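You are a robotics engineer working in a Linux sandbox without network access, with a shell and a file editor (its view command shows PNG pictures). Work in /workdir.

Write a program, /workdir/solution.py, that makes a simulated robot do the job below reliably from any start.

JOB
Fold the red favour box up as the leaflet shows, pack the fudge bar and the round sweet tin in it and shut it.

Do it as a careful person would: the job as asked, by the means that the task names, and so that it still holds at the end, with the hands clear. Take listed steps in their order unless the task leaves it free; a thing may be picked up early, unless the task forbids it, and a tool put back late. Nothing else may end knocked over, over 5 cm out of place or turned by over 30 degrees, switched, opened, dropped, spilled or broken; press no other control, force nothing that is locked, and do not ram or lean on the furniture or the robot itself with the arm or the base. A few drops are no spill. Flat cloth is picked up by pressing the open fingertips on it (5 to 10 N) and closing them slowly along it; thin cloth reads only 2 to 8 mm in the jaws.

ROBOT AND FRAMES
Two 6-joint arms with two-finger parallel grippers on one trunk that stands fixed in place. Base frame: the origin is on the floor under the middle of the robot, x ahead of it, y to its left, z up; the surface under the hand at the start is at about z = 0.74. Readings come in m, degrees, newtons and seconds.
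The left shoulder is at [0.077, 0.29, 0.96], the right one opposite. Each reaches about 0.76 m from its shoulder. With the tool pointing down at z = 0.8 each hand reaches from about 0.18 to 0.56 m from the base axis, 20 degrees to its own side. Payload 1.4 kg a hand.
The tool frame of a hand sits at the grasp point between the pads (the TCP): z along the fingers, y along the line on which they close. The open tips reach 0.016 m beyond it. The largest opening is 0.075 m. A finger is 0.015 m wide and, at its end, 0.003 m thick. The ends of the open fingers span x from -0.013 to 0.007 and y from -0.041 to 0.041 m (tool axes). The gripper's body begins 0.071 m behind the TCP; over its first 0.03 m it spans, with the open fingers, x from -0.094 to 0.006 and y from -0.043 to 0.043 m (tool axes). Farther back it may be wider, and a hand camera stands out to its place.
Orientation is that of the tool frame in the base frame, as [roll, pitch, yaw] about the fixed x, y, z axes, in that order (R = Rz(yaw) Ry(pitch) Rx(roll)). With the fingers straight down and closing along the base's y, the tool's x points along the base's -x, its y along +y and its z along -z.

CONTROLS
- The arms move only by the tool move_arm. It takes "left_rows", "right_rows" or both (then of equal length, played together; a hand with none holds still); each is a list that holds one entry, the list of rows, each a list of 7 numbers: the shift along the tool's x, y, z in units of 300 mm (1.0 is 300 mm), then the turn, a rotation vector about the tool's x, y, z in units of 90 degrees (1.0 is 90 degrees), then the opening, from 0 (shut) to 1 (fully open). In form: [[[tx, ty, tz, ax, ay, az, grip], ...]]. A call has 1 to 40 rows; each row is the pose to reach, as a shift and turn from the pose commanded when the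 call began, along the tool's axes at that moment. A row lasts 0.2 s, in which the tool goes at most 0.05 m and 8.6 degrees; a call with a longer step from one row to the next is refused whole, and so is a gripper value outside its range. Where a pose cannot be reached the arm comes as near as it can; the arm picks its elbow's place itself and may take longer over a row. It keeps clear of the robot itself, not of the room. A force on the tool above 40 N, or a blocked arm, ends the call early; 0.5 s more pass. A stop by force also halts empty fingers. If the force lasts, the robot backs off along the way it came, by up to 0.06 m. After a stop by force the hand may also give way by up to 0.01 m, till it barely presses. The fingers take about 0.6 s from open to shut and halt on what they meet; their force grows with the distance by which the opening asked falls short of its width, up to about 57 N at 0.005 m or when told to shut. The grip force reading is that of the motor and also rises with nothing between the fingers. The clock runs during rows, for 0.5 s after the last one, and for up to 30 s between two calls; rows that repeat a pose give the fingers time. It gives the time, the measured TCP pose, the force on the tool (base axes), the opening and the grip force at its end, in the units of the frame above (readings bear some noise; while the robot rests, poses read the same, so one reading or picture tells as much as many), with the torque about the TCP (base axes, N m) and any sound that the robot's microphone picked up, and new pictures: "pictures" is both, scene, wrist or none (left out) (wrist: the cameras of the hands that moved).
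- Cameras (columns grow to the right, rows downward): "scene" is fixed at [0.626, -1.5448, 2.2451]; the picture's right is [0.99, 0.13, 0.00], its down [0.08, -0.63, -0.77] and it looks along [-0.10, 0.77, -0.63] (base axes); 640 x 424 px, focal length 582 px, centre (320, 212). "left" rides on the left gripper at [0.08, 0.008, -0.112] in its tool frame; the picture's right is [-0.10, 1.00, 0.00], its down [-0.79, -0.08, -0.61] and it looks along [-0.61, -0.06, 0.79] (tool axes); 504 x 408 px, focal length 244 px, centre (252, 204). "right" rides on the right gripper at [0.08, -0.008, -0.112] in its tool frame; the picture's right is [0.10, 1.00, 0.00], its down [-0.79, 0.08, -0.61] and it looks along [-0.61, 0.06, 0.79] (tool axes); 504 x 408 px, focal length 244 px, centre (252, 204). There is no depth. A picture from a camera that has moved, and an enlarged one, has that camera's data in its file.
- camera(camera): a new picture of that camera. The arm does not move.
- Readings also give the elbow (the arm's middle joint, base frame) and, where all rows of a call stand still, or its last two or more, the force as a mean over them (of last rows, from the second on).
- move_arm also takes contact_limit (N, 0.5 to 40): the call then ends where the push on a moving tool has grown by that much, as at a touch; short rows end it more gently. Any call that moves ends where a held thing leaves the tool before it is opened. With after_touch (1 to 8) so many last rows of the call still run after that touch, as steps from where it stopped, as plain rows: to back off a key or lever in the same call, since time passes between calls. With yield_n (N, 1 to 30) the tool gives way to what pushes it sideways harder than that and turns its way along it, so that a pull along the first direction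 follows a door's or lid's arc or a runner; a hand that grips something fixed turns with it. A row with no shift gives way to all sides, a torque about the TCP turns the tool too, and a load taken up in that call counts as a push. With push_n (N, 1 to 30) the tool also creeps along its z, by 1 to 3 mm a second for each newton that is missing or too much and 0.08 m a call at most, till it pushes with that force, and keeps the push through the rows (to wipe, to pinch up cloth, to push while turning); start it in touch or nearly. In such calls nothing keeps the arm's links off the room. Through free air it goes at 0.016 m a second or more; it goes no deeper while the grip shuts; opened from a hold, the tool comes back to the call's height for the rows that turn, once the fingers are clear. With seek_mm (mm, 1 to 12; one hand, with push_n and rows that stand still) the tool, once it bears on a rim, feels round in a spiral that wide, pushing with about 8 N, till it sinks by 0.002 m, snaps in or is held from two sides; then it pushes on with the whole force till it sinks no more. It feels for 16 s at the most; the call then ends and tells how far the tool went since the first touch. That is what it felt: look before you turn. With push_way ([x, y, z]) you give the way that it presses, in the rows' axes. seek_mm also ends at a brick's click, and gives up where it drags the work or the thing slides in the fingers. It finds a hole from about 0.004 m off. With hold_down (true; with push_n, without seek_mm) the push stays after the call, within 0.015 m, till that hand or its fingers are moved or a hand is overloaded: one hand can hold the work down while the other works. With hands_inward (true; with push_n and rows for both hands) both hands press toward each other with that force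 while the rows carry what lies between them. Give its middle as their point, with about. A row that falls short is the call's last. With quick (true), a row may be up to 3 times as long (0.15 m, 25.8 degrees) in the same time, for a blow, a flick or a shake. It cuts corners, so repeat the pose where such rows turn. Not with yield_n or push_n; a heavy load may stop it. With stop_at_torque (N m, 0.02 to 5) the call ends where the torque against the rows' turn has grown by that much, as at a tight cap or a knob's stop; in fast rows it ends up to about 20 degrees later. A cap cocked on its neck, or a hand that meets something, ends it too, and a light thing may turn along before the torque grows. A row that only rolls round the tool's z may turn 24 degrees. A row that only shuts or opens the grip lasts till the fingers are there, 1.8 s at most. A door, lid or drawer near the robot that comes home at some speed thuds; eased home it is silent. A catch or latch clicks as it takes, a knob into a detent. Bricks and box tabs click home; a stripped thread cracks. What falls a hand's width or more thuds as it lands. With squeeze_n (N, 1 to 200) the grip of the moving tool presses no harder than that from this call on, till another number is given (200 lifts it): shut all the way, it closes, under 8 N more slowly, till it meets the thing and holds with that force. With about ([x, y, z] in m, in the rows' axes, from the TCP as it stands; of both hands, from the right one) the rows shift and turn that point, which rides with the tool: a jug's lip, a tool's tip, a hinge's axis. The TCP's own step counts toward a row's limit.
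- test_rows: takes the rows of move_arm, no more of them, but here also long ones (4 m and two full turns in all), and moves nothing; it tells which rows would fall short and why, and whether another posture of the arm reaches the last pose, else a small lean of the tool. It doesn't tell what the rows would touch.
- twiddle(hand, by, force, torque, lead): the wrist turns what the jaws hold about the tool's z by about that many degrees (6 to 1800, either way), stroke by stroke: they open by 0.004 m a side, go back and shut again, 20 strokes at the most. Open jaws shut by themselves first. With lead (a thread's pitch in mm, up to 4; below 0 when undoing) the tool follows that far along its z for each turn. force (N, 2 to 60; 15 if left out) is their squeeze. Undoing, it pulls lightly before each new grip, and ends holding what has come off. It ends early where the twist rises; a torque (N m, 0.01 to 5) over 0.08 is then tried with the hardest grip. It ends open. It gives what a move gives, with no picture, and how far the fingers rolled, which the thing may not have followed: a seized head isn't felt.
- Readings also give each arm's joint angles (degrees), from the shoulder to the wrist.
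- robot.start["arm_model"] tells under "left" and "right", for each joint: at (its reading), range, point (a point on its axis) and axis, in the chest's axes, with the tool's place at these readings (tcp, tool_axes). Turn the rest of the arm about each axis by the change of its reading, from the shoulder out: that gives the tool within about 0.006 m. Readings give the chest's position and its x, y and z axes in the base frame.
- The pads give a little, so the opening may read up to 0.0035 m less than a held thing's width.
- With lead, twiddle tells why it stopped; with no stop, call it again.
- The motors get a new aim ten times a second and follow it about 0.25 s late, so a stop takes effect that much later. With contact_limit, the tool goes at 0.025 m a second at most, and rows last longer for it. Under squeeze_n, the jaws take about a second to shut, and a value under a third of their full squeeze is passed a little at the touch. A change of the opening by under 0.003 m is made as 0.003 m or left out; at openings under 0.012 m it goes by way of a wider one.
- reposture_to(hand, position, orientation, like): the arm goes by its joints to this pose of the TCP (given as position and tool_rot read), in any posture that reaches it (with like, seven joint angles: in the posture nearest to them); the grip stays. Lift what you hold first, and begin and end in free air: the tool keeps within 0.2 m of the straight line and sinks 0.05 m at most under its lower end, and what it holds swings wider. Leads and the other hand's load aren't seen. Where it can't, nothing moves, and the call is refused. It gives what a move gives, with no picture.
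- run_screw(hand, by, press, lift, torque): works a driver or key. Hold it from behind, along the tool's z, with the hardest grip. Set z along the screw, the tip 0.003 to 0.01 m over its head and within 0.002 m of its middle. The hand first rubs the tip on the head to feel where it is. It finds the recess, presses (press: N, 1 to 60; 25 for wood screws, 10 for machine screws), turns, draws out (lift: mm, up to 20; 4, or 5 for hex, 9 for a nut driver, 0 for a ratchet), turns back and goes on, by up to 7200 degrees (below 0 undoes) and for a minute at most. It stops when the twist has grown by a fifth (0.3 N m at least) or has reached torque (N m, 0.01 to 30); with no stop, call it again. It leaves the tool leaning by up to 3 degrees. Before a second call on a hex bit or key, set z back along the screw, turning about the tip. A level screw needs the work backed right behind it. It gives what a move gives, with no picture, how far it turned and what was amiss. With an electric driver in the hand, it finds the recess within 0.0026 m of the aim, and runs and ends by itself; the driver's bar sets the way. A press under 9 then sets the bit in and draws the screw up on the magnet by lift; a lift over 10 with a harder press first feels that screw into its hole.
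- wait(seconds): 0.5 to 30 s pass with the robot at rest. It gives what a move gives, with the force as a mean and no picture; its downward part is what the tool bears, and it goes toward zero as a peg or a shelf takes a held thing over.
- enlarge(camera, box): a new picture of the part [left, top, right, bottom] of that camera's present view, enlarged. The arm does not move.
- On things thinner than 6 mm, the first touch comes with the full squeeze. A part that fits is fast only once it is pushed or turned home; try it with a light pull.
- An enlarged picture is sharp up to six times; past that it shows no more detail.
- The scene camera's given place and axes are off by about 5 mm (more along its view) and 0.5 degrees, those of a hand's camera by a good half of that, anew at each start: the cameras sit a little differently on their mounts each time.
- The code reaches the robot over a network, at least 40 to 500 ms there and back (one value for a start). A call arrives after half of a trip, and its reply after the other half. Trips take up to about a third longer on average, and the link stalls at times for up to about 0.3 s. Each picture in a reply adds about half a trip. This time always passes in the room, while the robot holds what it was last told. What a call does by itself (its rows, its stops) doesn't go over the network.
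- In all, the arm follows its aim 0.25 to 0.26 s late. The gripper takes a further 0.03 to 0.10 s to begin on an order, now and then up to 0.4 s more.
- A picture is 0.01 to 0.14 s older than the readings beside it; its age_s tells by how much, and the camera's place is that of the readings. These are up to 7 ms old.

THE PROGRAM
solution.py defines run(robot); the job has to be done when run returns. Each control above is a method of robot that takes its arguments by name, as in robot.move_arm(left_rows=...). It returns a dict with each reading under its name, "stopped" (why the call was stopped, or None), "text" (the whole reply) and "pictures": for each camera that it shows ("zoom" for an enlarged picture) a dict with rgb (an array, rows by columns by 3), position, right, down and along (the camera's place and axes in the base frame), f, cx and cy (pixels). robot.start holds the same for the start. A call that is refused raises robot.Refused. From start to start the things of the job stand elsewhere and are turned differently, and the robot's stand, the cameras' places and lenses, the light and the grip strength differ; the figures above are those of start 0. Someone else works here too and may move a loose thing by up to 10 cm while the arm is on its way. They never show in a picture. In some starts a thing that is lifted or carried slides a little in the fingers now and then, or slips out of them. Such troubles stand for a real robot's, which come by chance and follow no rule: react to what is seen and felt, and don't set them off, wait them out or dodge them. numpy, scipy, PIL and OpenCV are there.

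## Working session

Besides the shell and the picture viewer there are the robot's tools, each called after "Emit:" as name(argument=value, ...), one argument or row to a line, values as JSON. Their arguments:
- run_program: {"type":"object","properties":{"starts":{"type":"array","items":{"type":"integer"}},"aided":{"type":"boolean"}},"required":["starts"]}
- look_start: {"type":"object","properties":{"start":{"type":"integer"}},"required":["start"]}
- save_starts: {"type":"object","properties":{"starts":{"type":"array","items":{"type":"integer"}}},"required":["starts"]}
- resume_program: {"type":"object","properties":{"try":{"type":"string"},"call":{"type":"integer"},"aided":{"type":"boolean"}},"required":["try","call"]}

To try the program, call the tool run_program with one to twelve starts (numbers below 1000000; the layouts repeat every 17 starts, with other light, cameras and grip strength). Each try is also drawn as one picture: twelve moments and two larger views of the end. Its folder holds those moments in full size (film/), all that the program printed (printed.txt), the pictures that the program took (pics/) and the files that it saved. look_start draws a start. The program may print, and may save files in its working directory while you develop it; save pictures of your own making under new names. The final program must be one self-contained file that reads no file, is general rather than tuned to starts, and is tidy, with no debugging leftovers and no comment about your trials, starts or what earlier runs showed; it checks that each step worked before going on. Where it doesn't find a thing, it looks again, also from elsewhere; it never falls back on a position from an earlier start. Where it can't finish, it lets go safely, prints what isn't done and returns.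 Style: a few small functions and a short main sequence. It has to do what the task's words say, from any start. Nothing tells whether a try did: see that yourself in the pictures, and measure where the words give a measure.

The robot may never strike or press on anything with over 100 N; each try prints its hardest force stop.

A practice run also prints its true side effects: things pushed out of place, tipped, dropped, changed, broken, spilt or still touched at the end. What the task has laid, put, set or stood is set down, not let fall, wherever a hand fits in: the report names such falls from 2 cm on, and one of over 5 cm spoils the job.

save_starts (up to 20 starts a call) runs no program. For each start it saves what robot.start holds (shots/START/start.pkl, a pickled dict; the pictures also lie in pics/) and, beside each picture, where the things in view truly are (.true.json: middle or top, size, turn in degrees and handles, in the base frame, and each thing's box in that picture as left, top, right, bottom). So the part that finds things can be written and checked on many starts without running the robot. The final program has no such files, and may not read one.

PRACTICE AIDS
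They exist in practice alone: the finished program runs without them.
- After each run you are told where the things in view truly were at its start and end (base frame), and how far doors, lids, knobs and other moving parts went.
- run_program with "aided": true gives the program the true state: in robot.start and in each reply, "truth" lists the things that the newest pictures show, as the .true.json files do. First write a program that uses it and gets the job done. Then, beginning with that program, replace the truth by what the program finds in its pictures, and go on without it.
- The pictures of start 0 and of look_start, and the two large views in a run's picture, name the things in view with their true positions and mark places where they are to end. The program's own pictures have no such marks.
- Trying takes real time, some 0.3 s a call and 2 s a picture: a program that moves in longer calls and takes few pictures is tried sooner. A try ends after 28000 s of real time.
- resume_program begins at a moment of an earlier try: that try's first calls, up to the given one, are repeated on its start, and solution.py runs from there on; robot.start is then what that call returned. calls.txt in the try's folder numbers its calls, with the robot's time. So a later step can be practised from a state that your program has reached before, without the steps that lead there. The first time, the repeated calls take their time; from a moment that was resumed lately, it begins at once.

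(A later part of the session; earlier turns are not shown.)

```bash
cd /workdir; ls runs | tail -40; cat dev/brief
```

```text
083_start52
083_start53
083_start70
084_start63
084_start64
084_start65
084_start66
084_start67
084_start68
084_start69
084_start70
084_start71
084_start72
084_start86
084_start87
085_start73
085_start74
085_start75
085_start76
085_start77
085_start78
085_start79
085_start80
085_start81
085_start82
085_start83
085_start84
086_start81
087_start100
087_start101
087_start103
087_start104
087_start109
087_start112
087_start85
087_start88
087_start89
087_start90
087_start98
087_start99
#!/bin/bash
# brief RUN : one compact line per start
for d in /workdir/runs/$1*; do echo -n "== ${d##*_}: "; grep -E "^(MARK|Trying|!NOTE.*(N|blocked|thud)|! <|! .*LOST|Traceback|.*Error)" $d/log.txt | grep -v -E "heard: click|left the tool" | sed -E 's/^MARK (\w+) ([0-9]+).*/\1\2/; s/Trying again: (the )?(.*)\./[\2]/; s/!NOTE //; s/stopped in row//; s/<run_path>.Failed/FAILED/; s/ hand//; s/ +/ /g' | cut -c1-60 | uniq -c | sed -E 's/^ +1 //; s/^ +([0-9]+) /\1x/' | tr '\n' ' '; echo; done
```

```bash
cd /workdir; ls runs/087_start104; cat runs/087_start104/printed.txt | head -20; grep -n "" runs/087_start104/calls.txt | sed -n 1,5p; ls runs/087_start104/pics | wc -l; awk '/^MARK sr/,/^MARK sl/' runs/084_start87/log.txt | cut -c1-260 | head -40
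```

```text
calls.txt
film
film.png
pics
printed.txt
solution.py
Trying again: the left outer wall is not folded far enough.
Trying again: the left outer wall is not folded far enough.
Trying again: the left outer wall is not folded far enough.
Trying again: the left outer wall is not folded far enough.
Stopped, as the left outer wall is not folded far enough. Not done: fold side, fold wing, fold wing, fold tuck, bring to hand, carry, pack, pack, shut lid
1:1 0.8 s reposture_to
2:2 1.7 s reposture_to
3:3 1.9 s enlarge
4:4 2.2 s camera
5:5 2.5 s camera
472
MARK sr 300 t=511 (363 183 -89) lfe:81 lbe:75
+ 304 look take_hold 0.89 (364 182 -89) lfe:76 lbe:68
+ 308 look confirm 0.90 (364 182 -89) lfe:75 lbe:67
. 309 take_hold r 55 -64 31 e 0 2 0 F 3 -1 0 w2.2/52  
. 310 end_front r 57 -67 29 e 1 -1 -2 F 5 -3 10 w2.2/52  
+ 314 look confirm 0.94 (367 182 -90) lfe:76 lbe:69
. 315 lip_under r 68 -67 42 e 3 0 -2 F -3 2 -2 w2.2/52  
. 316 lip_under l -192 -1 14 e 0 -1 0 F -2 2 -2 w0.0/38  
. 317 lip_under r 48 -63 38 e -8 4 4 F 4 -2 2 w2.2/51  
. 318 aise_flap l -189 4 60 e -3 4 2 F 0 -1 3 w0.0/38  
+ 321 look raise_flap 0.71** (372 185 -89) lfe:33 lbe:69 low:28 lwt:4 liw:3
Trying again: the left outer wall is not folded far enough.
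. 322 ear_hands l -231 -2 84 e -2 3 -1 F 2 -1 2 w15.1/0  
. 324 let_go r 86 -69 80 e -2 0 -1 F 0 0 -2 w40.3/0  
. 325 ear_hands r 111 -72 122 e -1 -1 -1 F -2 2 -1 w55.2/0  
+ 329 look attempt 0.86 (374 182 -90) lfe:77 lbe:71 low:8 lwt:10 liw:10
+ 333 look take_hold 0.88 (374 182 -90) lfe:77 lbe:71 low:1 lwt:22 liw:21
+ 337 look confirm 0.86 (374 182 -90) lfe:77 lbe:71 low:1 lwt:23 liw:21
. 338 take_hold r 56 -65 32 e 1 3 0 F 1 -1 2 w2.2/56  
. 339 end_front r 57 -66 29 e 1 0 -3 F 4 -3 12 w2.2/56  
. 341 carry r 56 -62 33 e 0 4 1 F -2 3 1 w2.2/56  
. 342 carry r 57 -64 34 e 1 2 1 F 1 0 -1 w2.2/56  
. 343 end_front r 58 -67 31 e 2 -2 -2 F -1 1 2 w2.2/56  
+ 346 look carry 0.91 (370 181 -92) lfe:77 lbe:71 low:1 lwt:23 liw:21
. 347 end_front r 56 -69 31 e 2 -3 -3 F 4 -2 6 w2.2/56  
+ 351 look confirm 0.92 (369 181 -92) lfe:80 lbe:73 low:-0 lwt:25 liw:21
. 352 sweep l -114 21 40 e 2 3 3 F -1 1 -2 w0.0/41  
+ 355 look sweep 0.86 (370 179 -92) lfe:80 lbe:97 low:2 lwt:25 liw:17
. 356 end_front r 55 -68 30 e 2 -2 -3 F 3 -2 6 w2.2/56  
+ 360 look confirm 0.85 (369 181 -93) lfe:81 lbe:97 low:1 lwt:26 liw:17
. 361 lip_under r 70 -67 43 e 6 -2 -4 F -4 1 -2 w2.2/56  
. 362 lip_under l -192 -2 13 e 0 -2 -1 F 0 1 1 w0.0/41  
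. 363 lip_under r 55 -65 36 e 1 0 -1 F 4 -2 1 w2.2/56  
. 364 aise_flap l -184 -2 57 e 3 -2 -1 F 1 -2 2 w0.0/42  
+ 367 look raise_flap 0.55** (371 182 -92) lfe:83 lbe:91 low:44 lwt:0 liw:1
. 368 end_front r 58 -68 33 e 3 -1 -4 F 3 -2 4 w2.2/56  
+ 372 look confirm 0.80** (371 181 -92) lfe:84 lbe:90 low:19 lwt:7 liw:-0
. 373 roll_flap l -98 -3 8 e -1 -3 -2 F 1 -2 2 w25.8/0  
. 374 roke_down l -107 -4 12 e -2 -4 -3 F 1 1 -6 w2.2/56  
. 375 clench l -107 -4 12 e -2 -4 -3 F 0 1 -7 w2.2/29  
```

```bash
cd /workdir; for d in runs/08[245]_*; do echo -n "${d##*/}: "; awk '/^MARK sr/,/^MARK sl/' $d/log.txt | grep -E "look (confirm|raise_flap|sweep)" | sed -E 's/^\+ [0-9]+ look //; s/\([^)]*\)//; s/confirm/c/; s/raise_flap/R/' | head -4 | tr '\n' '|' | cut -c1-220; echo; done
```

```text
082_start51: c 0.85  lfe:80 lbe:80|c 0.93  lfe:84 lbe:81|R 0.89  lfe:87 lbe:81 low:41 lwt:4 liw:-2|c 0.83  lfe:88 lbe:83 low:40 lwt:5 liw:-0|

082_start52: c 0.89  lfe:77 lbe:74|c 0.96  lfe:80 lbe:74|R 0.84  lfe:87 lbe:78 low:41 lwt:1 liw:2|c 0.89  lfe:88 lbe:83 low:41 lwt:0 liw:-0|

082_start53: c 0.91  lfe:79 lbe:72|c 0.95  lfe:78 lbe:72|R 0.81  lfe:85 lbe:78 low:40 lwt:3 liw:3|c 0.87  lfe:84 lbe:83 low:41 lwt:2 liw:1|

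082_start54: c 0.88  lfe:81 lbe:77|c 0.88  lfe:81 lbe:78|R 0.82  lfe:88 lbe:84 low:38 lwt:6 liw:0|c 0.76  lfe:86 lbe:84 low:39 lwt:5 liw:-1|

082_start55: c 0.89  lfe:79 lbe:80|c 0.94  lfe:82 lbe:81|R 0.93  lfe:87 lbe:83 low:41 lwt:0 liw:2|c 0.93  lfe:84 lbe:84 low:41 lwt:1 liw:1|

082_start56: c 0.89  lfe:80 lbe:81|c 0.89  lfe:81 lbe:83|R 0.86  lfe:84 lbe:84 low:38 lwt:4 liw:3|c 0.85  lfe:84 lbe:83 low:40 lwt:2 liw:1|

082_start57: c 0.91  lfe:79 lbe:76|c 0.97  lfe:79 lbe:77|R 0.93  lfe:88 lbe:83 low:42 lwt:0 liw:2|c 0.93  lfe:88 lbe:83 low:41 lwt:1 liw:2|

082_start58: c 0.92  lfe:79 lbe:78|c 0.93  lfe:80 lbe:78|R 0.73  lfe:88 lbe:81 low:47 lwt:-1 liw:-3|c 0.92  lfe:87 lbe:83 low:41 lwt:2 liw:1|

082_start59: c 0.91  lfe:80 lbe:81|c 0.88  lfe:83 lbe:83|R 0.85  lfe:88 lbe:86 low:41 lwt:2 liw:1|c 0.82  lfe:88 lbe:85 low:38 lwt:3 liw:2|

082_start60: c 0.78  lfe:77 lbe:76|c 0.75  lfe:81 lbe:76|R 0.74  lfe:85 lbe:81 low:41 lwt:1 liw:2|c 0.75  lfe:85 lbe:82 low:41 lwt:0 liw:-1|

082_start61: c 0.91  lfe:75 lbe:73|c 0.91  lfe:73 lbe:73|R 0.89  lfe:86 lbe:82 low:42 lwt:1 liw:1|c 0.88  lfe:86 lbe:83 low:40 lwt:2 liw:3|

082_start62: c 0.90  lfe:76 lbe:80|c 0.87  lfe:78 lbe:82|R 0.83  lfe:85 lbe:82 low:38 lwt:6 liw:1|c 0.93  lfe:84 lbe:83 low:39 lwt:6 liw:1|

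084_start63: c 0.87  lfe:82 lbe:81|c 0.84  lfe:87 lbe:83|R 0.85  lfe:87 lbe:82 low:41 lwt:4 liw:-2|c 0.84**  lfe:87 lbe:83 low:40 lwt:4 liw:-1|

084_start64: c 0.82  lfe:81 lbe:80|c 0.93  lfe:84 lbe:82|R 0.82  lfe:88 lbe:84 low:42 lwt:2 liw:-0|c 0.77  lfe:91 lbe:86 low:38 lwt:4 liw:3|

084_start65: c 0.87  lfe:79 lbe:76|c 0.95  lfe:82 lbe:77|R 0.91  lfe:87 lbe:82 low:42 lwt:1 liw:1|c 0.90  lfe:87 lbe:83 low:41 lwt:1 liw:1|

084_start66: 
084_start67: c 0.85  lfe:80 lbe:80|c 0.79  lfe:84 lbe:81|R 0.46**  lfe:84 lbe:80 low:43 lwt:-1 liw:-1|c 0.74**  lfe:77 lbe:82 low:42 lwt:-0 liw:-0|

084_start68: c 0.92  lfe:81 lbe:82|c 0.94  lfe:82 lbe:82|R 0.91  lfe:87 lbe:82 low:41 lwt:1 liw:1|c 0.90  lfe:88 lbe:84 low:40 lwt:1 liw:2|

084_start69: c 0.91  lfe:72 lbe:73|c 0.95  lfe:72 lbe:73|R 0.82  lfe:86 lbe:79 low:41 lwt:5 liw:-0|c 0.91  lfe:87 lbe:83 low:40 lwt:5 liw:-1|

084_start70: c 0.92  lfe:74 lbe:74|c 0.95  lfe:73 lbe:74|R 0.79  lfe:84 lbe:79 low:40 lwt:3 liw:3|c 0.88  lfe:83 lbe:82 low:41 lwt:3 liw:2|

084_start71: 
084_start72: c 0.82  lfe:79 lbe:81|c 0.87  lfe:78 lbe:80|c 0.92  lfe:79 lbe:81|R 0.79  lfe:79 lbe:81 low:42 lwt:1 liw:-1|

084_start86: c 0.91  lfe:78 lbe:74|c 0.95  lfe:76 lbe:74|R 0.85  lfe:85 lbe:80 low:41 lwt:2 liw:3|c 0.90  lfe:84 lbe:83 low:41 lwt:2 liw:2|

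084_start87: c 0.90  lfe:75 lbe:67|c 0.94  lfe:76 lbe:69|R 0.71**  lfe:33 lbe:69 low:28 lwt:4 liw:3|c 0.86  lfe:77 lbe:71 low:1 lwt:23 liw:21|

085_start73: c 0.88  lfe:79 lbe:78|c 0.93  lfe:79 lbe:80|R 0.83  lfe:83 lbe:84 low:43 lwt:1 liw:-2|c 0.86  lfe:83 lbe:84 low:42 lwt:1 liw:-1|

085_start74: c 0.90  lfe:77 lbe:75|c 0.82  lfe:80 lbe:77|R 0.93  lfe:86 lbe:82 low:42 lwt:0 liw:1|c 0.86  lfe:86 lbe:83 low:40 lwt:1 liw:2|

085_start75: c 0.91  lfe:79 lbe:80|c 0.91  lfe:80 lbe:81|R 0.79  lfe:86 lbe:81 low:44 lwt:1 liw:-1|c 0.89  lfe:87 lbe:83 low:41 lwt:2 liw:0|

085_start76: c 0.91  lfe:79 lbe:80|c 0.91  lfe:81 lbe:83|R 0.90  lfe:87 lbe:82 low:41 lwt:4 liw:-2|c 0.87  lfe:88 lbe:83 low:39 lwt:4 liw:-1|

085_start77: c 0.87  lfe:79 lbe:80|c 0.83  lfe:83 lbe:80|R 0.92*  lfe:85 lbe:81 low:40 lwt:5 liw:-2|c 0.90  lfe:85 lbe:82 low:41 lwt:5 liw:-3|

085_start78: c 0.93  lfe:79 lbe:79|c 0.91  lfe:80 lbe:79|c 0.91  lfe:79 lbe:81|R 0.88  lfe:84 lbe:84 low:42 lwt:3 liw:-1|

085_start79: c 0.90  lfe:78 lbe:78|c 0.96  lfe:79 lbe:78|R 0.83  lfe:85 lbe:82 low:41 lwt:1 liw:3|c 0.92  lfe:86 lbe:83 low:41 lwt:1 liw:1|

085_start80: c 0.90  lfe:82 lbe:82|c 0.85  lfe:85 lbe:82|R 0.89  lfe:86 lbe:82 low:41 lwt:4 liw:-1|c 0.89  lfe:86 lbe:83 low:38 lwt:6 liw:2|

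085_start81: 
085_start82: c 0.86  lfe:63 lbe:69|c 0.91  lfe:63 lbe:70|sweep 0.88  lfe:62 lbe:89|c 0.93  lfe:63 lbe:86|

085_start83: c 0.83  lfe:79 lbe:80|c 0.95  lfe:83 lbe:85|R 0.88  lfe:87 lbe:83 low:42 lwt:1 liw:3|c 0.89  lfe:88 lbe:83 low:42 lwt:1 liw:2|

085_start84: c 0.89  lfe:78 lbe:76|c 0.85  lfe:80 lbe:78|R 0.83  lfe:86 lbe:83 low:42 lwt:4 liw:-2|c 0.91  lfe:86 lbe:83 low:41 lwt:3 liw:-3|
```

```bash
cd /workdir/dev; cat src/e_rig.py
```

```text
# ---------------------------------------------------------------- the robot as a whole

SCENE_SIZE = np.array([640, 424])
SIGHT = np.array([0, -sin(19), cos(19)])


def camera_of(picture):
    axes = Rotation.from_matrix(np.stack([picture["right"], picture["down"], picture["along"]], 1))
    return pose(picture["position"], axes.as_rotvec(degrees=True))


def slot(crease):
    return ANGLES.start + CREASES.index(crease)


class Rig:
    """The robot with its two arms and what it knows of the box and the room."""

    def __init__(self, robot):
        self.robot, self.readings, self.clicks = robot, dict(robot.start), 0
        self.left, self.right = self.arms = Arm(self, "left"), Arm(self, "right")
        mounts = {camera: camera_of(picture) for camera, picture in robot.start["pictures"].items()}
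        self.tracker = Tracker(mounts | {arm.hand: inv(arm.reading()) @ mounts[arm.hand] for arm in self.arms})
        self.known, self.bent, self.trusted = dict.fromkeys(CREASES, 0), set(), set()
        self.room, self.unpacked, self.scene_focal = Room(), list(GOODS), robot.start["pictures"]["scene"]["f"]
        self.expect_box(on_table(0.35, 0, 0))

    def call(self, control, **arguments):
        try:
            reply = getattr(self.robot, control)(**arguments)
        except self.robot.Refused as refusal:
            raise Failed(f"the robot refused a call ({refusal})") from refusal
        self.readings.update(reply)
        self.clicks += str(reply.get("heard")).count("click")
        return reply

    @property
    def box(self):
        return on_table(*self.tracker.state[SLIDE])

    @property
    def locked(self):
        return {crease for crease, angle in self.known.items() if angle}

    def angle(self, crease):
        return self.tracker.state[slot(crease)]

    def panels(self, angles=None, moved=np.eye(4)):
        """The poses of the panels as they are, or as they would be with some creases at other angles."""
        return panel_poses(moved @ self.box, [(angles or {}).get(crease, self.angle(crease)) for crease in CREASES])

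    def hinge(self, crease):
        """The crease's frame: x along it, y over the unfolded panel, z the way that it folds."""
        return self.panels()[PANELS[crease].parent] @ PANELS[crease].hinge

    def expect_box(self, T):
        self.tracker.state[SLIDE] = *T[:2, 3], turn_of(T)[2]

    def expect(self, angles):
        """Note that these creases are being bent and should come to rest near these angles."""
        for crease, angle in angles.items():
            self.known.pop(crease, None)
            self.bent |= {crease, PANELS[crease].parent} & (CREASES - self.known.keys())
            self.tracker.state[slot(crease)] = angle

    def lock(self, creases):
        """Note that these creases are now fixed at right angles."""
        for crease in creases:
            self.known[crease] = self.tracker.state[slot(crease)] = 90
            self.bent.discard(crease)

    def view(self, camera, span=0.32):
        if camera == "scene":
            x, y, z = apply(inv(self.tracker.mounts[camera]) @ self.box, (0, 0.05, 0.06))
            corners = np.array([(x - span, y - 0.75 * span), (x + span, y + 0.75 * span)]) * self.scene_focal / z
            window = (corners + SCENE_SIZE / 2).clip(0, SCENE_SIZE)
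            picture = self.call("enlarge", camera=camera, box=window.astype(int).ravel().tolist())["pictures"]["zoom"]
        else:
            picture = self.call("camera", camera=camera)["pictures"][camera]
        view = View(camera, picture, {arm.hand: (arm.joints, arm.width) for arm in self.arms})
        self.tracker.hide_robot(view)
        return view

    def sight(self, name, centre, reach):
        self.call("wait", seconds=0.5)
        view = self.view("right")
        self.room.locate(name, view, self.tracker.camera(view, self.tracker.state), centre, reach)

    def guess(self, views, far, turn, creases):
        """A rough state from a search for the box this far round, for a hand camera's tilt, and for these creases' angles."""
        state = self.tracker.search(views, self.tracker.state, SLIDE, (far, far, turn), far)
        for view in views[1:]:
            if view.camera not in self.trusted:
                state = self.tracker.search([view], state, ERRORS[view.camera].start + np.arange(9, 12), 10, 0.06)
        for crease in sorted(creases, key=slot):
            state = self.tracker.scan(views, state, crease)
        return state

    def look(self, span=0.32, far=0.14, turn=45):
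        """Find the box and the angles of its creases anew, and return the views that bear them out."""
        views, tracker = [self.view(camera, span) for camera in ("scene", "left", "right")], self.tracker
        tracker.reset(SLIDE, (0.015, 0.015, 4))
        tracker.reset(TILT, (0.0004, 0.2, 0.15), (TABLE + CARD / 2, 0, 0))
        for crease in CREASES:
            tracker.reset([slot(crease)], 1.5 if crease in self.known else 5, self.known.get(crease))
        for arm in self.arms:
            tracker.reset(JITTER[arm.hand], JITTER_SPREAD * (6 if arm.has_box or norm(arm.preload) > 2 else 1), 0)
        fits, free = [], CREASES - self.known.keys() | {"lid"}
        for search in ((0.006, 2, self.bent), (0.015, 5, free), (far, turn, free)):
            guess = self.guess(views, *search)
            fits.append(tracker.fit(views, guess))
            if fits[-1].surplus(0.7) > 10 and norm((fits[-1].state - guess)[:2]) < 0.006:
                break
        fit = max(fits, key=Fit.surplus)
        unmoved = norm((fit.state - tracker.state)[:2]) < 0.006
        if fit.surplus(0.4 if unmoved else 0.5) < 15:
            raise Failed("the box is not to be seen")
        self.trusted |= {view.camera for view, good in zip(views, fit.found > 0.5 * fit.due + 15) if good}
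        fitting = [view for view, good in zip(views, fit.found >= 0.4 * fit.due) if good]
        tracker.state, tracker.doubt, *_ = fit if fitting == views else tracker.fit(fitting, fit.state)
        self.bent.clear()
        return fitting


def watch(arm, place, target, roll=None, point=TIP * Z):
    """Take a point of the open hand to this place, with its camera on the target and, if given, its wrist near this roll."""
    poses = pose(place) @ ATTITUDES @ pose(-point)
    misses = np.degrees(np.arccos(unit(apply(inv(poses @ arm.rig.tracker.mounts[arm.hand]), target)) @ SIGHT))
    if roll is not None:
        misses = np.maximum(misses, 0.8 * abs(joints_for(arm.hand, poses)[:, 5] - roll))
    poses, misses = poses[misses < 50], misses[misses < 50]
    costs = arm.strain(Step(poses, JAWS))[1].sum(0) + misses**2 / 10
    arm.begin(Step(poses[costs < costs.min(initial=IMPOSSIBLE) + 12], JAWS))


def viewpoint(arm, target, side, height):
    """A place this high over the table, short of the target as seen from the arm's foot or from so far to one side."""
    back = spin(Z, side)[:3, :3] @ unit((FOOT[arm.hand] - target) * (1, 1, 0))
    return np.maximum(target + 0.13 * back, (0.27, -1, TABLE + height))


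def stand_by(arm, aside=0.24):
    """Take the hand out of the other's way, to where it sees the box."""
    box = arm.rig.box
    watch(arm, (0.3, box[1, 3] - 0.04 - aside * arm.side, 0.98), apply(box, (0, 0.02, 0.04)))


def confirm(rig):
    """Look again, and return the small shift that the box turns out to have from where it was thought to be."""
    before = rig.box
    rig.look()
    if norm(apply(rig.box, PANELS["floor"].outline) - apply(before, PANELS["floor"].outline), axis=1).max() > 0.018:
        raise Failed("the box has moved")
    return rig.box @ inv(before)


def approach(arm, *steps):
    """Plan these steps, go to the first, look again, and return them all as they now lie."""
    steps = arm.plan(*steps)
    arm.travel(steps[0])
    shift = confirm(arm.rig)
    return [step._replace(pose=shift @ step.pose) for step in steps]


def locate(rig, name):
    """Find a thing with the right hand's camera: close to where it was, or else round the board from other sides."""
    board = rig.room.things["board"] @ pose(SIZES[name] * Z)
    last = rig.room.things.get(name, board)
    for near, side, height, reach in ((last, 0, 0.13, 0.1), (last, 0, 0.22, 0.2), (last, 50, 0.11, 0.12),
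                                      (board, 70, 0.2, 0.25), (board, -70, 0.2, 0.3)):
        with suppress(Failed):
            watch(rig.right, viewpoint(rig.right, near[:3, 3], side, height), near[:3, 3] + 0.04 * Z)
            return rig.sight(name, near[:3, 3], reach)
    raise Failed(f"the {name} is not to be seen")


def survey(rig):
    """Find the flat box, learn each arm's errors from several views of it, and draw a plan of the table."""
    def look_round(*ranges):
        for view in rig.look(0.7, *ranges):
            if view.camera in rig.trusted:
                rig.room.add(view, rig.tracker.camera(view, rig.tracker.state), rig.box)

    rig.room = Room()
    for arm in rig.arms:
        arm.synchronise()
    look_round(0.35, 180)
    for arm in rig.arms:
        stand_by(arm)
    for arm, place, target in ((rig.left, (0.36, 0.1, 1.04), (0.5, 0.15, TABLE)), (rig.right, (0.3, -0.4, 1.02), (0.45, -0.4, TABLE))):
        middle = apply(rig.box, 0.04 * Y)
        for roll in (-55, 0, 55):
            watch(arm, viewpoint(arm, middle, -roll, 0.14), middle, roll)
            look_round()
        watch(arm, place + rig.box[1, 3] * Y, target + rig.box[1, 3] * Y)
        look_round()
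        stand_by(arm)
    rig.room.survey(rig.panels())
    for name in reversed(GOODS):
        locate(rig, name)
```

```bash
cd /workdir; ls runs/087_start104/pics | grep png | awk -F_ '$1>355 && $1<390' | tr '\n' ' '; sed -n 360,386p runs/087_start104/calls.txt | tr '\n' ';'; cat runs/087_start104/pics/376_left.json; echo; ls runs/087_start104/pics | head -8; sed -n '/^class View/,/^class Fit/p' dev/src/b_vision.py | head -40; sed -n '/    def scan/,/^$/p' dev/src/b_vision.py; awk '/^MARK sr/,/^MARK sl/' runs/085_start82/log.txt | cut -c1-130 | grep -v "^\. " | head -20
```

```text
362_zoom.png 363_left.png 364_right.png 371_zoom.png 372_left.png 373_right.png 375_zoom.png 376_left.png 377_right.png 383_zoom.png 384_left.png 385_right.png 360 636.1 s camera;361 641.0 s move_arm;362 641.1 s enlarge;363 641.4 s camera;364 641.7 s camera;365 644.9 s move_arm;366 645.8 s move_arm;367 646.7 s move_arm;368 652.9 s move_arm;369 653.1 s enlarge;370 653.4 s camera;371 653.7 s camera;372 658.8 s move_arm;373 658.9 s enlarge;374 659.3 s camera;375 659.6 s camera;376 661.0 s move_arm;377 666.7 s move_arm;378 666.8 s enlarge;379 667.1 s camera;380 667.4 s camera;381 672.4 s move_arm;382 672.5 s enlarge;383 672.8 s camera;384 673.1 s camera;385 674.5 s move_arm;386 680.7 s move_arm;{"position": [0.2372, 0.42, 1.1143], "right": [-0.6983, -0.698, -0.1584], "down": [-0.6207, 0.7007, -0.3519], "along": [0.3567, -0.1474, -0.9225], "f": 243.6, "cx": 252.0, "cy": 204.0, "age_s": 0.024}
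000_left.json
000_left.png
000_right.json
000_right.png
000_scene.json
000_scene.png
003_zoom.json
003_zoom.png
class View:
    """A picture, with the motor angles and jaw widths of both arms when it was taken."""

    def __init__(self, camera, picture, arms):
        self.camera, self.arms = camera, arms
        self.rgb, self.focal = picture["rgb"], picture["f"]
        self.centre = np.array([picture["cx"], picture["cy"]]) - 0.5
        self.red = redness(cv2.GaussianBlur(self.rgb, (0, 0), 0.7)) > 0.2
        soft = cv2.GaussianBlur(np.float32(self.red), (0, 0), 1.5)
        outward = bearing(*np.gradient(-soft))
        border = self.red & ~ndimage.binary_erosion(self.red, border_value=1) & (soft > 0.4)
        self.to_border = np.array([cv2.distanceTransform(np.uint8(~border | (cos(outward - way) < cos(25))), cv2.DIST_L2, 3)
                                   for way in range(0, 360, 20)])
        self.cover = np.full(self.red.shape, np.inf, np.float32)

    def project(self, points):
        return points[..., :2] / np.maximum(points[..., 2:], 0.005) * self.focal + self.centre

    def rays(self, pixels):
        return np.concatenate([(pixels - self.centre) / self.focal, np.ones_like(pixels[..., :1])], -1)

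    def index(self, pixels):
        return tuple((pixels[..., 1 - i] + 0.5).clip(0, self.red.shape[i] - 1).astype(int) for i in (0, 1))

    def shows(self, points):
        """Whether these points (camera frame) are in the picture and not behind the robot."""
        return (points[..., 2] > 0.04) & (points[..., 2] < self.cover[self.index(self.project(points))])

    def draw_robot(self, balls, radii):
        self.cover[:] = np.inf
        for i in np.argsort(-balls[:, 2]):
            if balls[i, 2] > radii[i] + 0.01:
                size = self.focal * radii[i] * norm(balls[i]) / balls[i, 2]**2
                cv2.circle(self.cover, self.project(balls[i]).astype(int).tolist(), int(min(size, 150)), balls[i, 2], -1)
        cv2.rectangle(self.cover, (0, 0), self.red.shape[::-1], 0, 8)

    def edges(self, points, along):
        """The pixels of these rim points and the way out of the rim at each."""
        pixels = self.project(points)
        return pixels, unit(self.project(points + 0.001 * along) - pixels) @ np.array([[0, 1], [-1, 0]])
    def scan(self, views, state, crease):
        """The state with this crease at the angle that fits the pictures best."""
        index = ANGLES.start + CREASES.index(crease)
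        change = np.r_[0, np.arange(0, 125, 3) - state[index]]
        states = state + np.outer(change, np.eye(len(state))[index])
        score = -np.minimum((change / 8)**2, 12)
        for view in views:
            poses = self.panels_seen(view, states)
            score += (view.support(*box_rims(poses)[:2], 0.004) * view.due(poses)[0]).sum(1)
        return states[score.argmax()]

MARK sr 296 t=608 (363 185 -85) lfe:71 lbe:78
+ 300 look take_hold 0.88 (364 185 -85) lfe:64 lbe:69
+ 304 look confirm 0.86 (364 184 -85) lfe:63 lbe:69
+ 311 look confirm 0.91 (368 185 -85) lfe:63 lbe:70
+ 315 look sweep 0.88 (369 185 -85) lfe:62 lbe:89
+ 321 look confirm 0.93 (368 185 -85) lfe:63 lbe:86
+ 325 look sweep 0.95* (368 185 -85) lfe:91 lbe:87
+ 330 look confirm 0.91 (367 185 -85) lfe:91 lbe:86
+ 337 look raise_flap 0.85 (367 183 -85) lfe:90 lbe:87 low:40 lwt:4 liw:-0
+ 342 look confirm 0.87 (367 182 -85) lfe:87 lbe:86 low:41 lwt:3 liw:-1
!NOTE 349 heard: click, click
+ 356 look confirm 0.93 (364 184 -84) 
MARK sl 361 t=733 (364 184 -84) 
```

```bash
cd /workdir; sed -n 296,410p runs/087_start104/calls.txt | awk '{printf "%s:%s:%s ", $1, int($2), substr($4,1,1)}'; echo; ls runs/087_start104/pics | grep left.png | awk -F_ '$1>300 && $1<420' | tr '\n' ' '; cat dev/mp.py
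```

```text
296:519:m 297:519:e 298:519:c 299:519:c 300:531:m 301:531:e 302:531:c 303:531:c 304:542:m 305:543:m 306:544:m 307:545:m 308:547:m 309:547:m 310:549:m 311:550:m 312:552:m 313:553:m 314:554:m 315:555:m 316:557:m 317:559:m 318:567:m 319:567:e 320:567:c 321:567:c 322:570:m 323:572:m 324:573:m 325:574:m 326:575:m 327:581:m 328:581:e 329:581:c 330:582:c 331:589:m 332:590:e 333:590:c 334:590:c 335:593:m 336:594:m 337:595:m 338:601:m 339:601:e 340:602:c 341:602:c 342:604:m 343:606:m 344:609:m 345:615:m 346:616:e 347:616:c 348:616:c 349:618:m 350:623:m 351:625:m 352:627:m 353:631:m 354:631:e 355:631:c 356:632:c 357:635:m 358:635:e 359:635:c 360:636:c 361:641:m 362:641:e 363:641:c 364:641:c 365:644:m 366:645:m 367:646:m 368:652:m 369:653:e 370:653:c 371:653:c 372:658:m 373:658:e 374:659:c 375:659:c 376:661:m 377:666:m 378:666:e 379:667:c 380:667:c 381:672:m 382:672:e 383:672:c 384:673:c 385:674:m 386:680:m 387:680:e 388:681:c 389:681:c 390:683:m 391:685:m 392:688:m 393:694:m 394:694:e 395:695:c 396:695:c 397:697:m 398:701:m 399:703:m 400:705:m 401:709:m 402:709:e 403:710:c 404:710:c 405:713:m 406:714:e 407:714:c 408:714:c 409:719:m 410:720:e 
304_left.png 312_left.png 317_left.png 322_left.png 328_left.png 335_left.png 339_left.png 344_left.png 363_left.png 372_left.png 376_left.png 384_left.png 391_left.png 399_left.png 404_left.png 408_left.png 415_left.png 419_left.png """mp.py RUN cam,cam cols n n n: montage of looks by number of the zoom picture"""
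import sys,cv2,numpy as np
run,cams,cols=sys.argv[1],sys.argv[2].split(','),int(sys.argv[3]);I=[]
for n in map(int,sys.argv[4:]):
    for c in cams:
        im=cv2.imread(f'/workdir/runs/{run}/pics/{n+["zoom","left","right"].index(c):03d}_{c}.png')
        if c=='zoom': h,w=im.shape[:2];im=im[h//12:h*11//12,w//8:w*7//8]
        im=cv2.resize(im,(1260//cols,1020//cols),interpolation=cv2.INTER_AREA);cv2.putText(im,str(n),(3,16),0,.6,(0,255,0),2);I.append(im)
I+=[I[0]*0]*(-len(I)%cols)
cv2.imwrite('/workdir/pics/z.png',np.vstack([np.hstack(I[i:i+cols]) for i in range(0,len(I),cols)]))
```

```bash
cd /workdir/dev; sed -n '/^def joints_for/,/^$/p' src/*.py | head -8; sed -n '/    def camera(self/,/^$/p' src/b_vision.py; cat > /tmp/of.py <<'E'
import sys,json,types
exec(open('/tmp/clean087.py').read())
from PIL import Image
run='/workdir/runs/'+sys.argv[1]+'/pics/'
def pic(n,c):
    d=json.load(open(f'{run}{n:03d}_{c}.json'));d['rgb']=np.array(Image.open(f'{run}{n:03d}_{c}.png').convert('RGB'));return d
import pickle,glob
st=pickle.load(open(glob.glob('/workdir/shots/*/start.pkl')[0],'rb'))
rig=Rig(types.SimpleNamespace(start=st))
rig.tracker.mounts['scene']=camera_of(pic(0,'scene'))
rig.lock(['right outer wall','right wall top','right inner wall','front wall','back wall','right front ear','right back ear'])
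rig.expect_box(on_table(0.363,0.18,-89))
rig.expect({'left front ear':80,'left back ear':80});rig.bent.clear()
for n in map(int,sys.argv[2:]):
    P={'scene':pic(n,'zoom'),'left':pic(n+1,'left'),'right':pic(n+2,'right')}
    J={h:joints_for(h,(camera_of(P[h])@inv(rig.tracker.mounts[h]))[None])[0] for h in('left','right')}
    def view(camera,span=0):
        v=View(camera,P[camera],{h:(J[h],0.02) for h in J});rig.tracker.hide_robot(v);return v
    rig.view=view
    for k in range(3):
        if k==2: rig.bent|={'left front ear','left back ear'}
        vs=rig.look()
        print(n,k,[v.camera for v in vs],np.round(rig.tracker.state[SLIDE],3),[round(rig.angle(c)) for c in('left front ear','left back ear','left outer wall','left wall top','left inner wall','lid','left wing') if c in CREASES])
E
timeout 200 ./py /tmp/of.py 087_start104 371 375 383 390
```

```text
def joints_for(hand, T):
    """The joint angles that put the tool at T; out of reach the arm is left stretched."""
    x, y, z = np.moveaxis(apply(T, WRIST) - FOOT[hand], -1, 0)
    swing = bearing(y, x)
    R = spin(Z, -swing) @ T
    pitch = (bearing(R[..., 0, 2], R[..., 2, 2]) + 30) % 360 - 30
    lean, roll = bearing(-R[..., 1, 2], np.hypot(R[..., 1, 0], R[..., 1, 1])), bearing(R[..., 1, 0], R[..., 1, 1])
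    out, up = np.hypot(x, y) - 0.02 - 0.074 * sin(pitch), z - 0.074 * cos(pitch)
    def camera(self, view, state):
        if view.camera == "scene":
            return self.mount(view, state)
        tool = true_links(view.camera, view.arms[view.camera][0], state[..., ERRORS[view.camera]])[..., -1, :, :]
        return tool @ pose(*np.split(state[..., JITTER[view.camera]], 2, -1)) @ self.mount(view, state)

371 0 ['scene', 'left', 'right'] [  0.358   0.179 -87.316] [72, 69, 1, 1, 1, -1]
371 1 ['scene', 'left', 'right'] [  0.358   0.179 -87.292] [68, 68, 1, 1, 1, -1]
371 2 ['scene', 'left', 'right'] [  0.358   0.179 -87.279] [68, 68, 1, 1, 1, -1]
375 0 ['scene', 'left', 'right'] [  0.358   0.179 -87.308] [67, 67, 1, 1, 1, -1]
375 1 ['scene', 'left', 'right'] [  0.358   0.179 -87.311] [67, 67, 1, 1, 1, -1]
375 2 ['scene', 'left', 'right'] [  0.359   0.179 -87.31 ] [67, 67, 1, 1, 1, -1]
383 0 ['scene', 'left', 'right'] [  0.358   0.179 -87.416] [70, 69, 0, 1, 1, -1]
383 1 ['scene', 'left', 'right'] [  0.358   0.179 -87.38 ] [70, 69, 0, 1, 1, -1]
383 2 ['scene', 'left', 'right'] [  0.358   0.178 -87.358] [70, 69, 0, 1, 1, -1]
390 0 ['scene', 'left'] [  0.362   0.179 -87.034] [74, 72, 2, 1, 1, -1]
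390 1 ['scene', 'left'] [  0.362   0.179 -86.951] [74, 72, 1, 1, 1, -1]
390 2 ['scene', 'left'] [  0.362   0.179 -86.9  ] [74, 72, 1, 1, 1, -1]
```

```bash
cd /workdir/dev; for a in 84 90; do sed "s/'left front ear':80,'left back ear':80/'left front ear':$a,'left back ear':$a/; s/for k in range(3):/for k in ([0] if n<380 else [2]):/" /tmp/of.py > /tmp/of2.py; timeout 200 ./py /tmp/of2.py 087_start104 371 375 383; done;  sed "s/for k in range(3):/for k in [0,2]:/" /tmp/of.py > /tmp/of2.py; timeout 200 ./py /tmp/of2.py 087_start104 338 343 362; for d in ../runs/08[45]_*; do grep -B30 "^MARK sr" $d/log.txt | grep look | tail -2 | grep -o -E "l[fb]e:[0-9]+" | tr '\n' ' '; awk '/^MARK sr/,/^MARK sl/' $d/log.txt | grep "look confirm" | head -1 | grep -o -E "l[fb]e:[0-9]+" | tr '\n' ' '; echo -n "| "; done | sed 's/l[fb]e://g'
```

```text
371 0 ['scene', 'left', 'right'] [  0.359   0.179 -87.307] [75, 71, 1, 1, 1, -1]
375 0 ['scene', 'left', 'right'] [  0.358   0.179 -87.323] [69, 67, 0, 1, 1, -1]
383 2 ['scene', 'left', 'right'] [  0.358   0.179 -87.397] [70, 69, 0, 1, 1, -1]
371 0 ['scene', 'left', 'right'] [  0.358   0.179 -87.291] [68, 71, 1, 1, 1, -1]
375 0 ['scene', 'left', 'right'] [  0.358   0.179 -87.305] [67, 67, 1, 1, 1, -1]
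383 2 ['scene', 'left', 'right'] [  0.358   0.179 -87.372] [70, 70, 0, 1, 1, -1]
338 0 ['scene', 'right'] [  0.357   0.193 -87.77 ] [87, 72, 0, 0, 0, 0]
338 2 ['scene', 'right'] [  0.358   0.195 -87.669] [87, 69, 0, 0, 0, 0]
343 0 ['scene', 'right'] [  0.36    0.202 -87.404] [87, 68, -1, -1, -1, -2]
343 2 ['scene', 'right'] [  0.36    0.202 -87.429] [90, 63, 1, 0, 0, -2]
362 0 ['scene'] [  0.364   0.181 -87.17 ] [90, 57, 1, 1, 1, -2]
362 2 ['scene'] [  0.364   0.181 -87.202] [87, 54, 1, 1, 1, -2]
88 85 88 85 82 81 | 83 80 82 83 81 80 | 84 79 85 78 79 76 | | 84 80 84 80 80 80 | 84 84 84 83 81 82 | 84 82 81 79 72 73 | 80 79 79 78 74 74 | | 84 85 84 82 79 81 | 79 81 79 77 78 74 | 88 81 81 75 75 67 | 86 82 86 79 79 78 | 80 78 80 77 77 75 | 84 85 83 83 79 80 | 85 84 85 83 79 80 | 83 85 85 84 79 80 | 85 80 85 79 79 79 | 83 79 83 77 78 78 | 86 86 85 85 82 82 | | 71 87 71 78 63 69 | 83 84 83 84 79 80 | 85 82 84 81 78 76 | 
```

```bash
cd /workdir/dev; grep -n -A8 "^def fold_side" ../runs/087_start104/solution.py | tail -6; python3 mp.py 087_start104 left 3 343 362 371 375 383 390 398 403 407
```

```text
1698-    if not rig.clicks:
1699-        carry(arm.other, SIDE_ZONE)
1700-        if rig.angle(outer) < 28:
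1701-            hold(arm.other, 75)
1702-            fold_ears(arm)
1703-            raise_flap(arm)
```

View /workdir/pics/z.png

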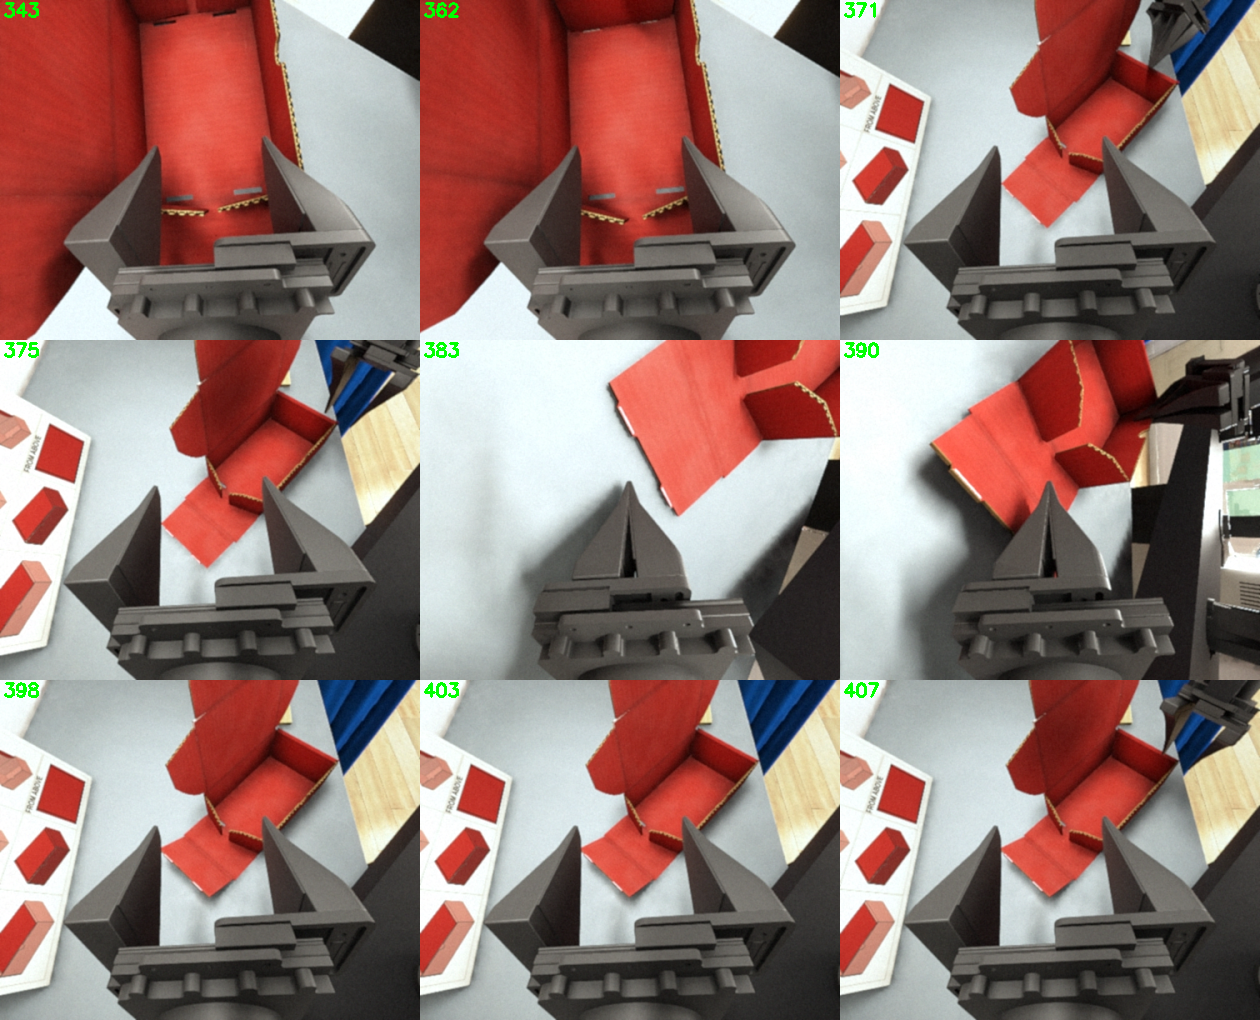

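```bash
cd /workdir/dev; sed -n '/    def fit(self/,/^$/p' src/b_vision.py; for a in 87 95 105; do sed "s/    for k in range(3):/    if n==371: rig.expect({'left front ear':$a,'left back ear':$a});rig.bent.clear()\n    for k in ([0,0,0] if n==383 else [0] if n==371 else [0,2]):/" /tmp/of.py > /tmp/of2.py; timeout 200 ./py /tmp/of2.py 087_start104 383 375 371 375 | tail -3; done
```

```text
    def fit(self, views, guess):
        """The state near `guess` that fits the pictures."""
        state, prior = guess, inv(self.doubt)
        guess = np.r_[guess[:ANGLES.stop], self.state[ANGLES.stop:]]
        for reach in (14, 8, 4, 3, 3):
            offset, J, due, found = map(np.concatenate, zip(*(self.measure(view, state, reach) for view in views)))
            step = np.zeros(len(state))
            for _ in range(4):
                weight = 1 / (1 + (reach / 4)**2 + 3 * (offset - J @ step)**2)
                doubt = inv(prior + J.T * weight @ J)
                step = doubt @ (J.T @ (weight * offset) + prior @ (guess - state))
            state = state + step
        return Fit(state, doubt, due.sum(1), found.sum(1))

371 0 ['scene', 'left', 'right'] [  0.359   0.178 -87.042] [78, 72, 0, 1, 1, -1]
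375 0 ['scene', 'left', 'right'] [  0.359   0.178 -87.035] [69, 68, 0, 1, 1, -1]
375 2 ['scene', 'left', 'right'] [  0.359   0.178 -87.037] [68, 68, 0, 1, 1, -1]
371 0 ['scene', 'left', 'right'] [  0.359   0.178 -87.025] [94, 93, 1, 1, 1, -1]
375 0 ['scene', 'left', 'right'] [  0.359   0.178 -87.027] [91, 93, 0, 1, 1, -1]
375 2 ['scene', 'left', 'right'] [  0.359   0.178 -87.031] [68, 93, 0, 1, 1, -1]
371 0 ['scene', 'left', 'right'] [  0.359   0.178 -87.026] [106, 104, 1, 1, 1, -1]
375 0 ['scene', 'left', 'right'] [  0.359   0.178 -87.029] [104, 108, 0, 1, 1, -1]
375 2 ['scene', 'left', 'right'] [  0.359   0.178 -87.031] [90, 113, 0, 1, 1, -1]
```

```bash
cd /workdir/dev; ls ../runs/087_start101/pics | grep zoom.png | awk -F_ '$1>260 && $1<380 {printf "%s ", $1}'; echo; sed -n 235,330p ../runs/087_start101/calls.txt | awk '{printf "%s:%s:%s ", $1, int($2), substr($4,1,1)}'; cat ../runs/087_start101/printed.txt
```

```text
267 274 279 284 290 297 301 306 310 349 357 361 368 372 
235:397:m 236:399:m 237:405:m 238:405:e 239:405:c 240:406:c 241:408:m 242:412:m 243:412:e 244:412:c 245:412:c 246:426:m 247:426:e 248:426:c 249:427:c 250:429:m 251:430:m 252:439:m 253:439:e 254:439:c 255:439:c 256:441:m 257:443:m 258:445:m 259:446:m 260:446:e 261:446:c 262:446:c 263:448:m 264:448:e 265:448:c 266:449:c 267:450:m 268:450:e 269:450:c 270:451:c 271:460:m 272:460:e 273:460:c 274:461:c 275:471:m 276:472:m 277:474:m 278:475:m 279:476:m 280:477:m 281:478:m 282:480:m 283:481:m 284:482:m 285:484:m 286:485:m 287:486:m 288:488:m 289:489:m 290:489:m 291:491:m 292:492:m 293:493:m 294:495:m 295:496:m 296:497:m 297:498:m 298:499:m 299:501:m 300:502:m 301:503:m 302:505:m 303:506:m 304:507:m 305:508:m 306:510:m 307:512:m 308:519:m 309:519:e 310:519:c 311:519:c 312:522:m 313:527:m 314:528:m 315:532:m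 316:532:e 317:533:c 318:533:c 319:538:m 320:538:e 321:539:c 322:539:c 323:542:m 324:544:m 325:545:m 326:546:m 327:546:e 328:547:c 329:547:c 330:552:m Trying again: the box has moved.
Trying again: the box is not to be seen.
Trying again: the box is not to be seen.
Trying again: the box is not to be seen.
Stopped, as the box is not to be seen. Not done: fold side, fold side, fold wing, fold wing, fold tuck, bring to hand, carry, pack, pack, shut lid
```

```bash
cd /workdir/dev; python3 mp.py 087_start101 zoom,left,right 3 290 310 349
```

```text
(no output)
```

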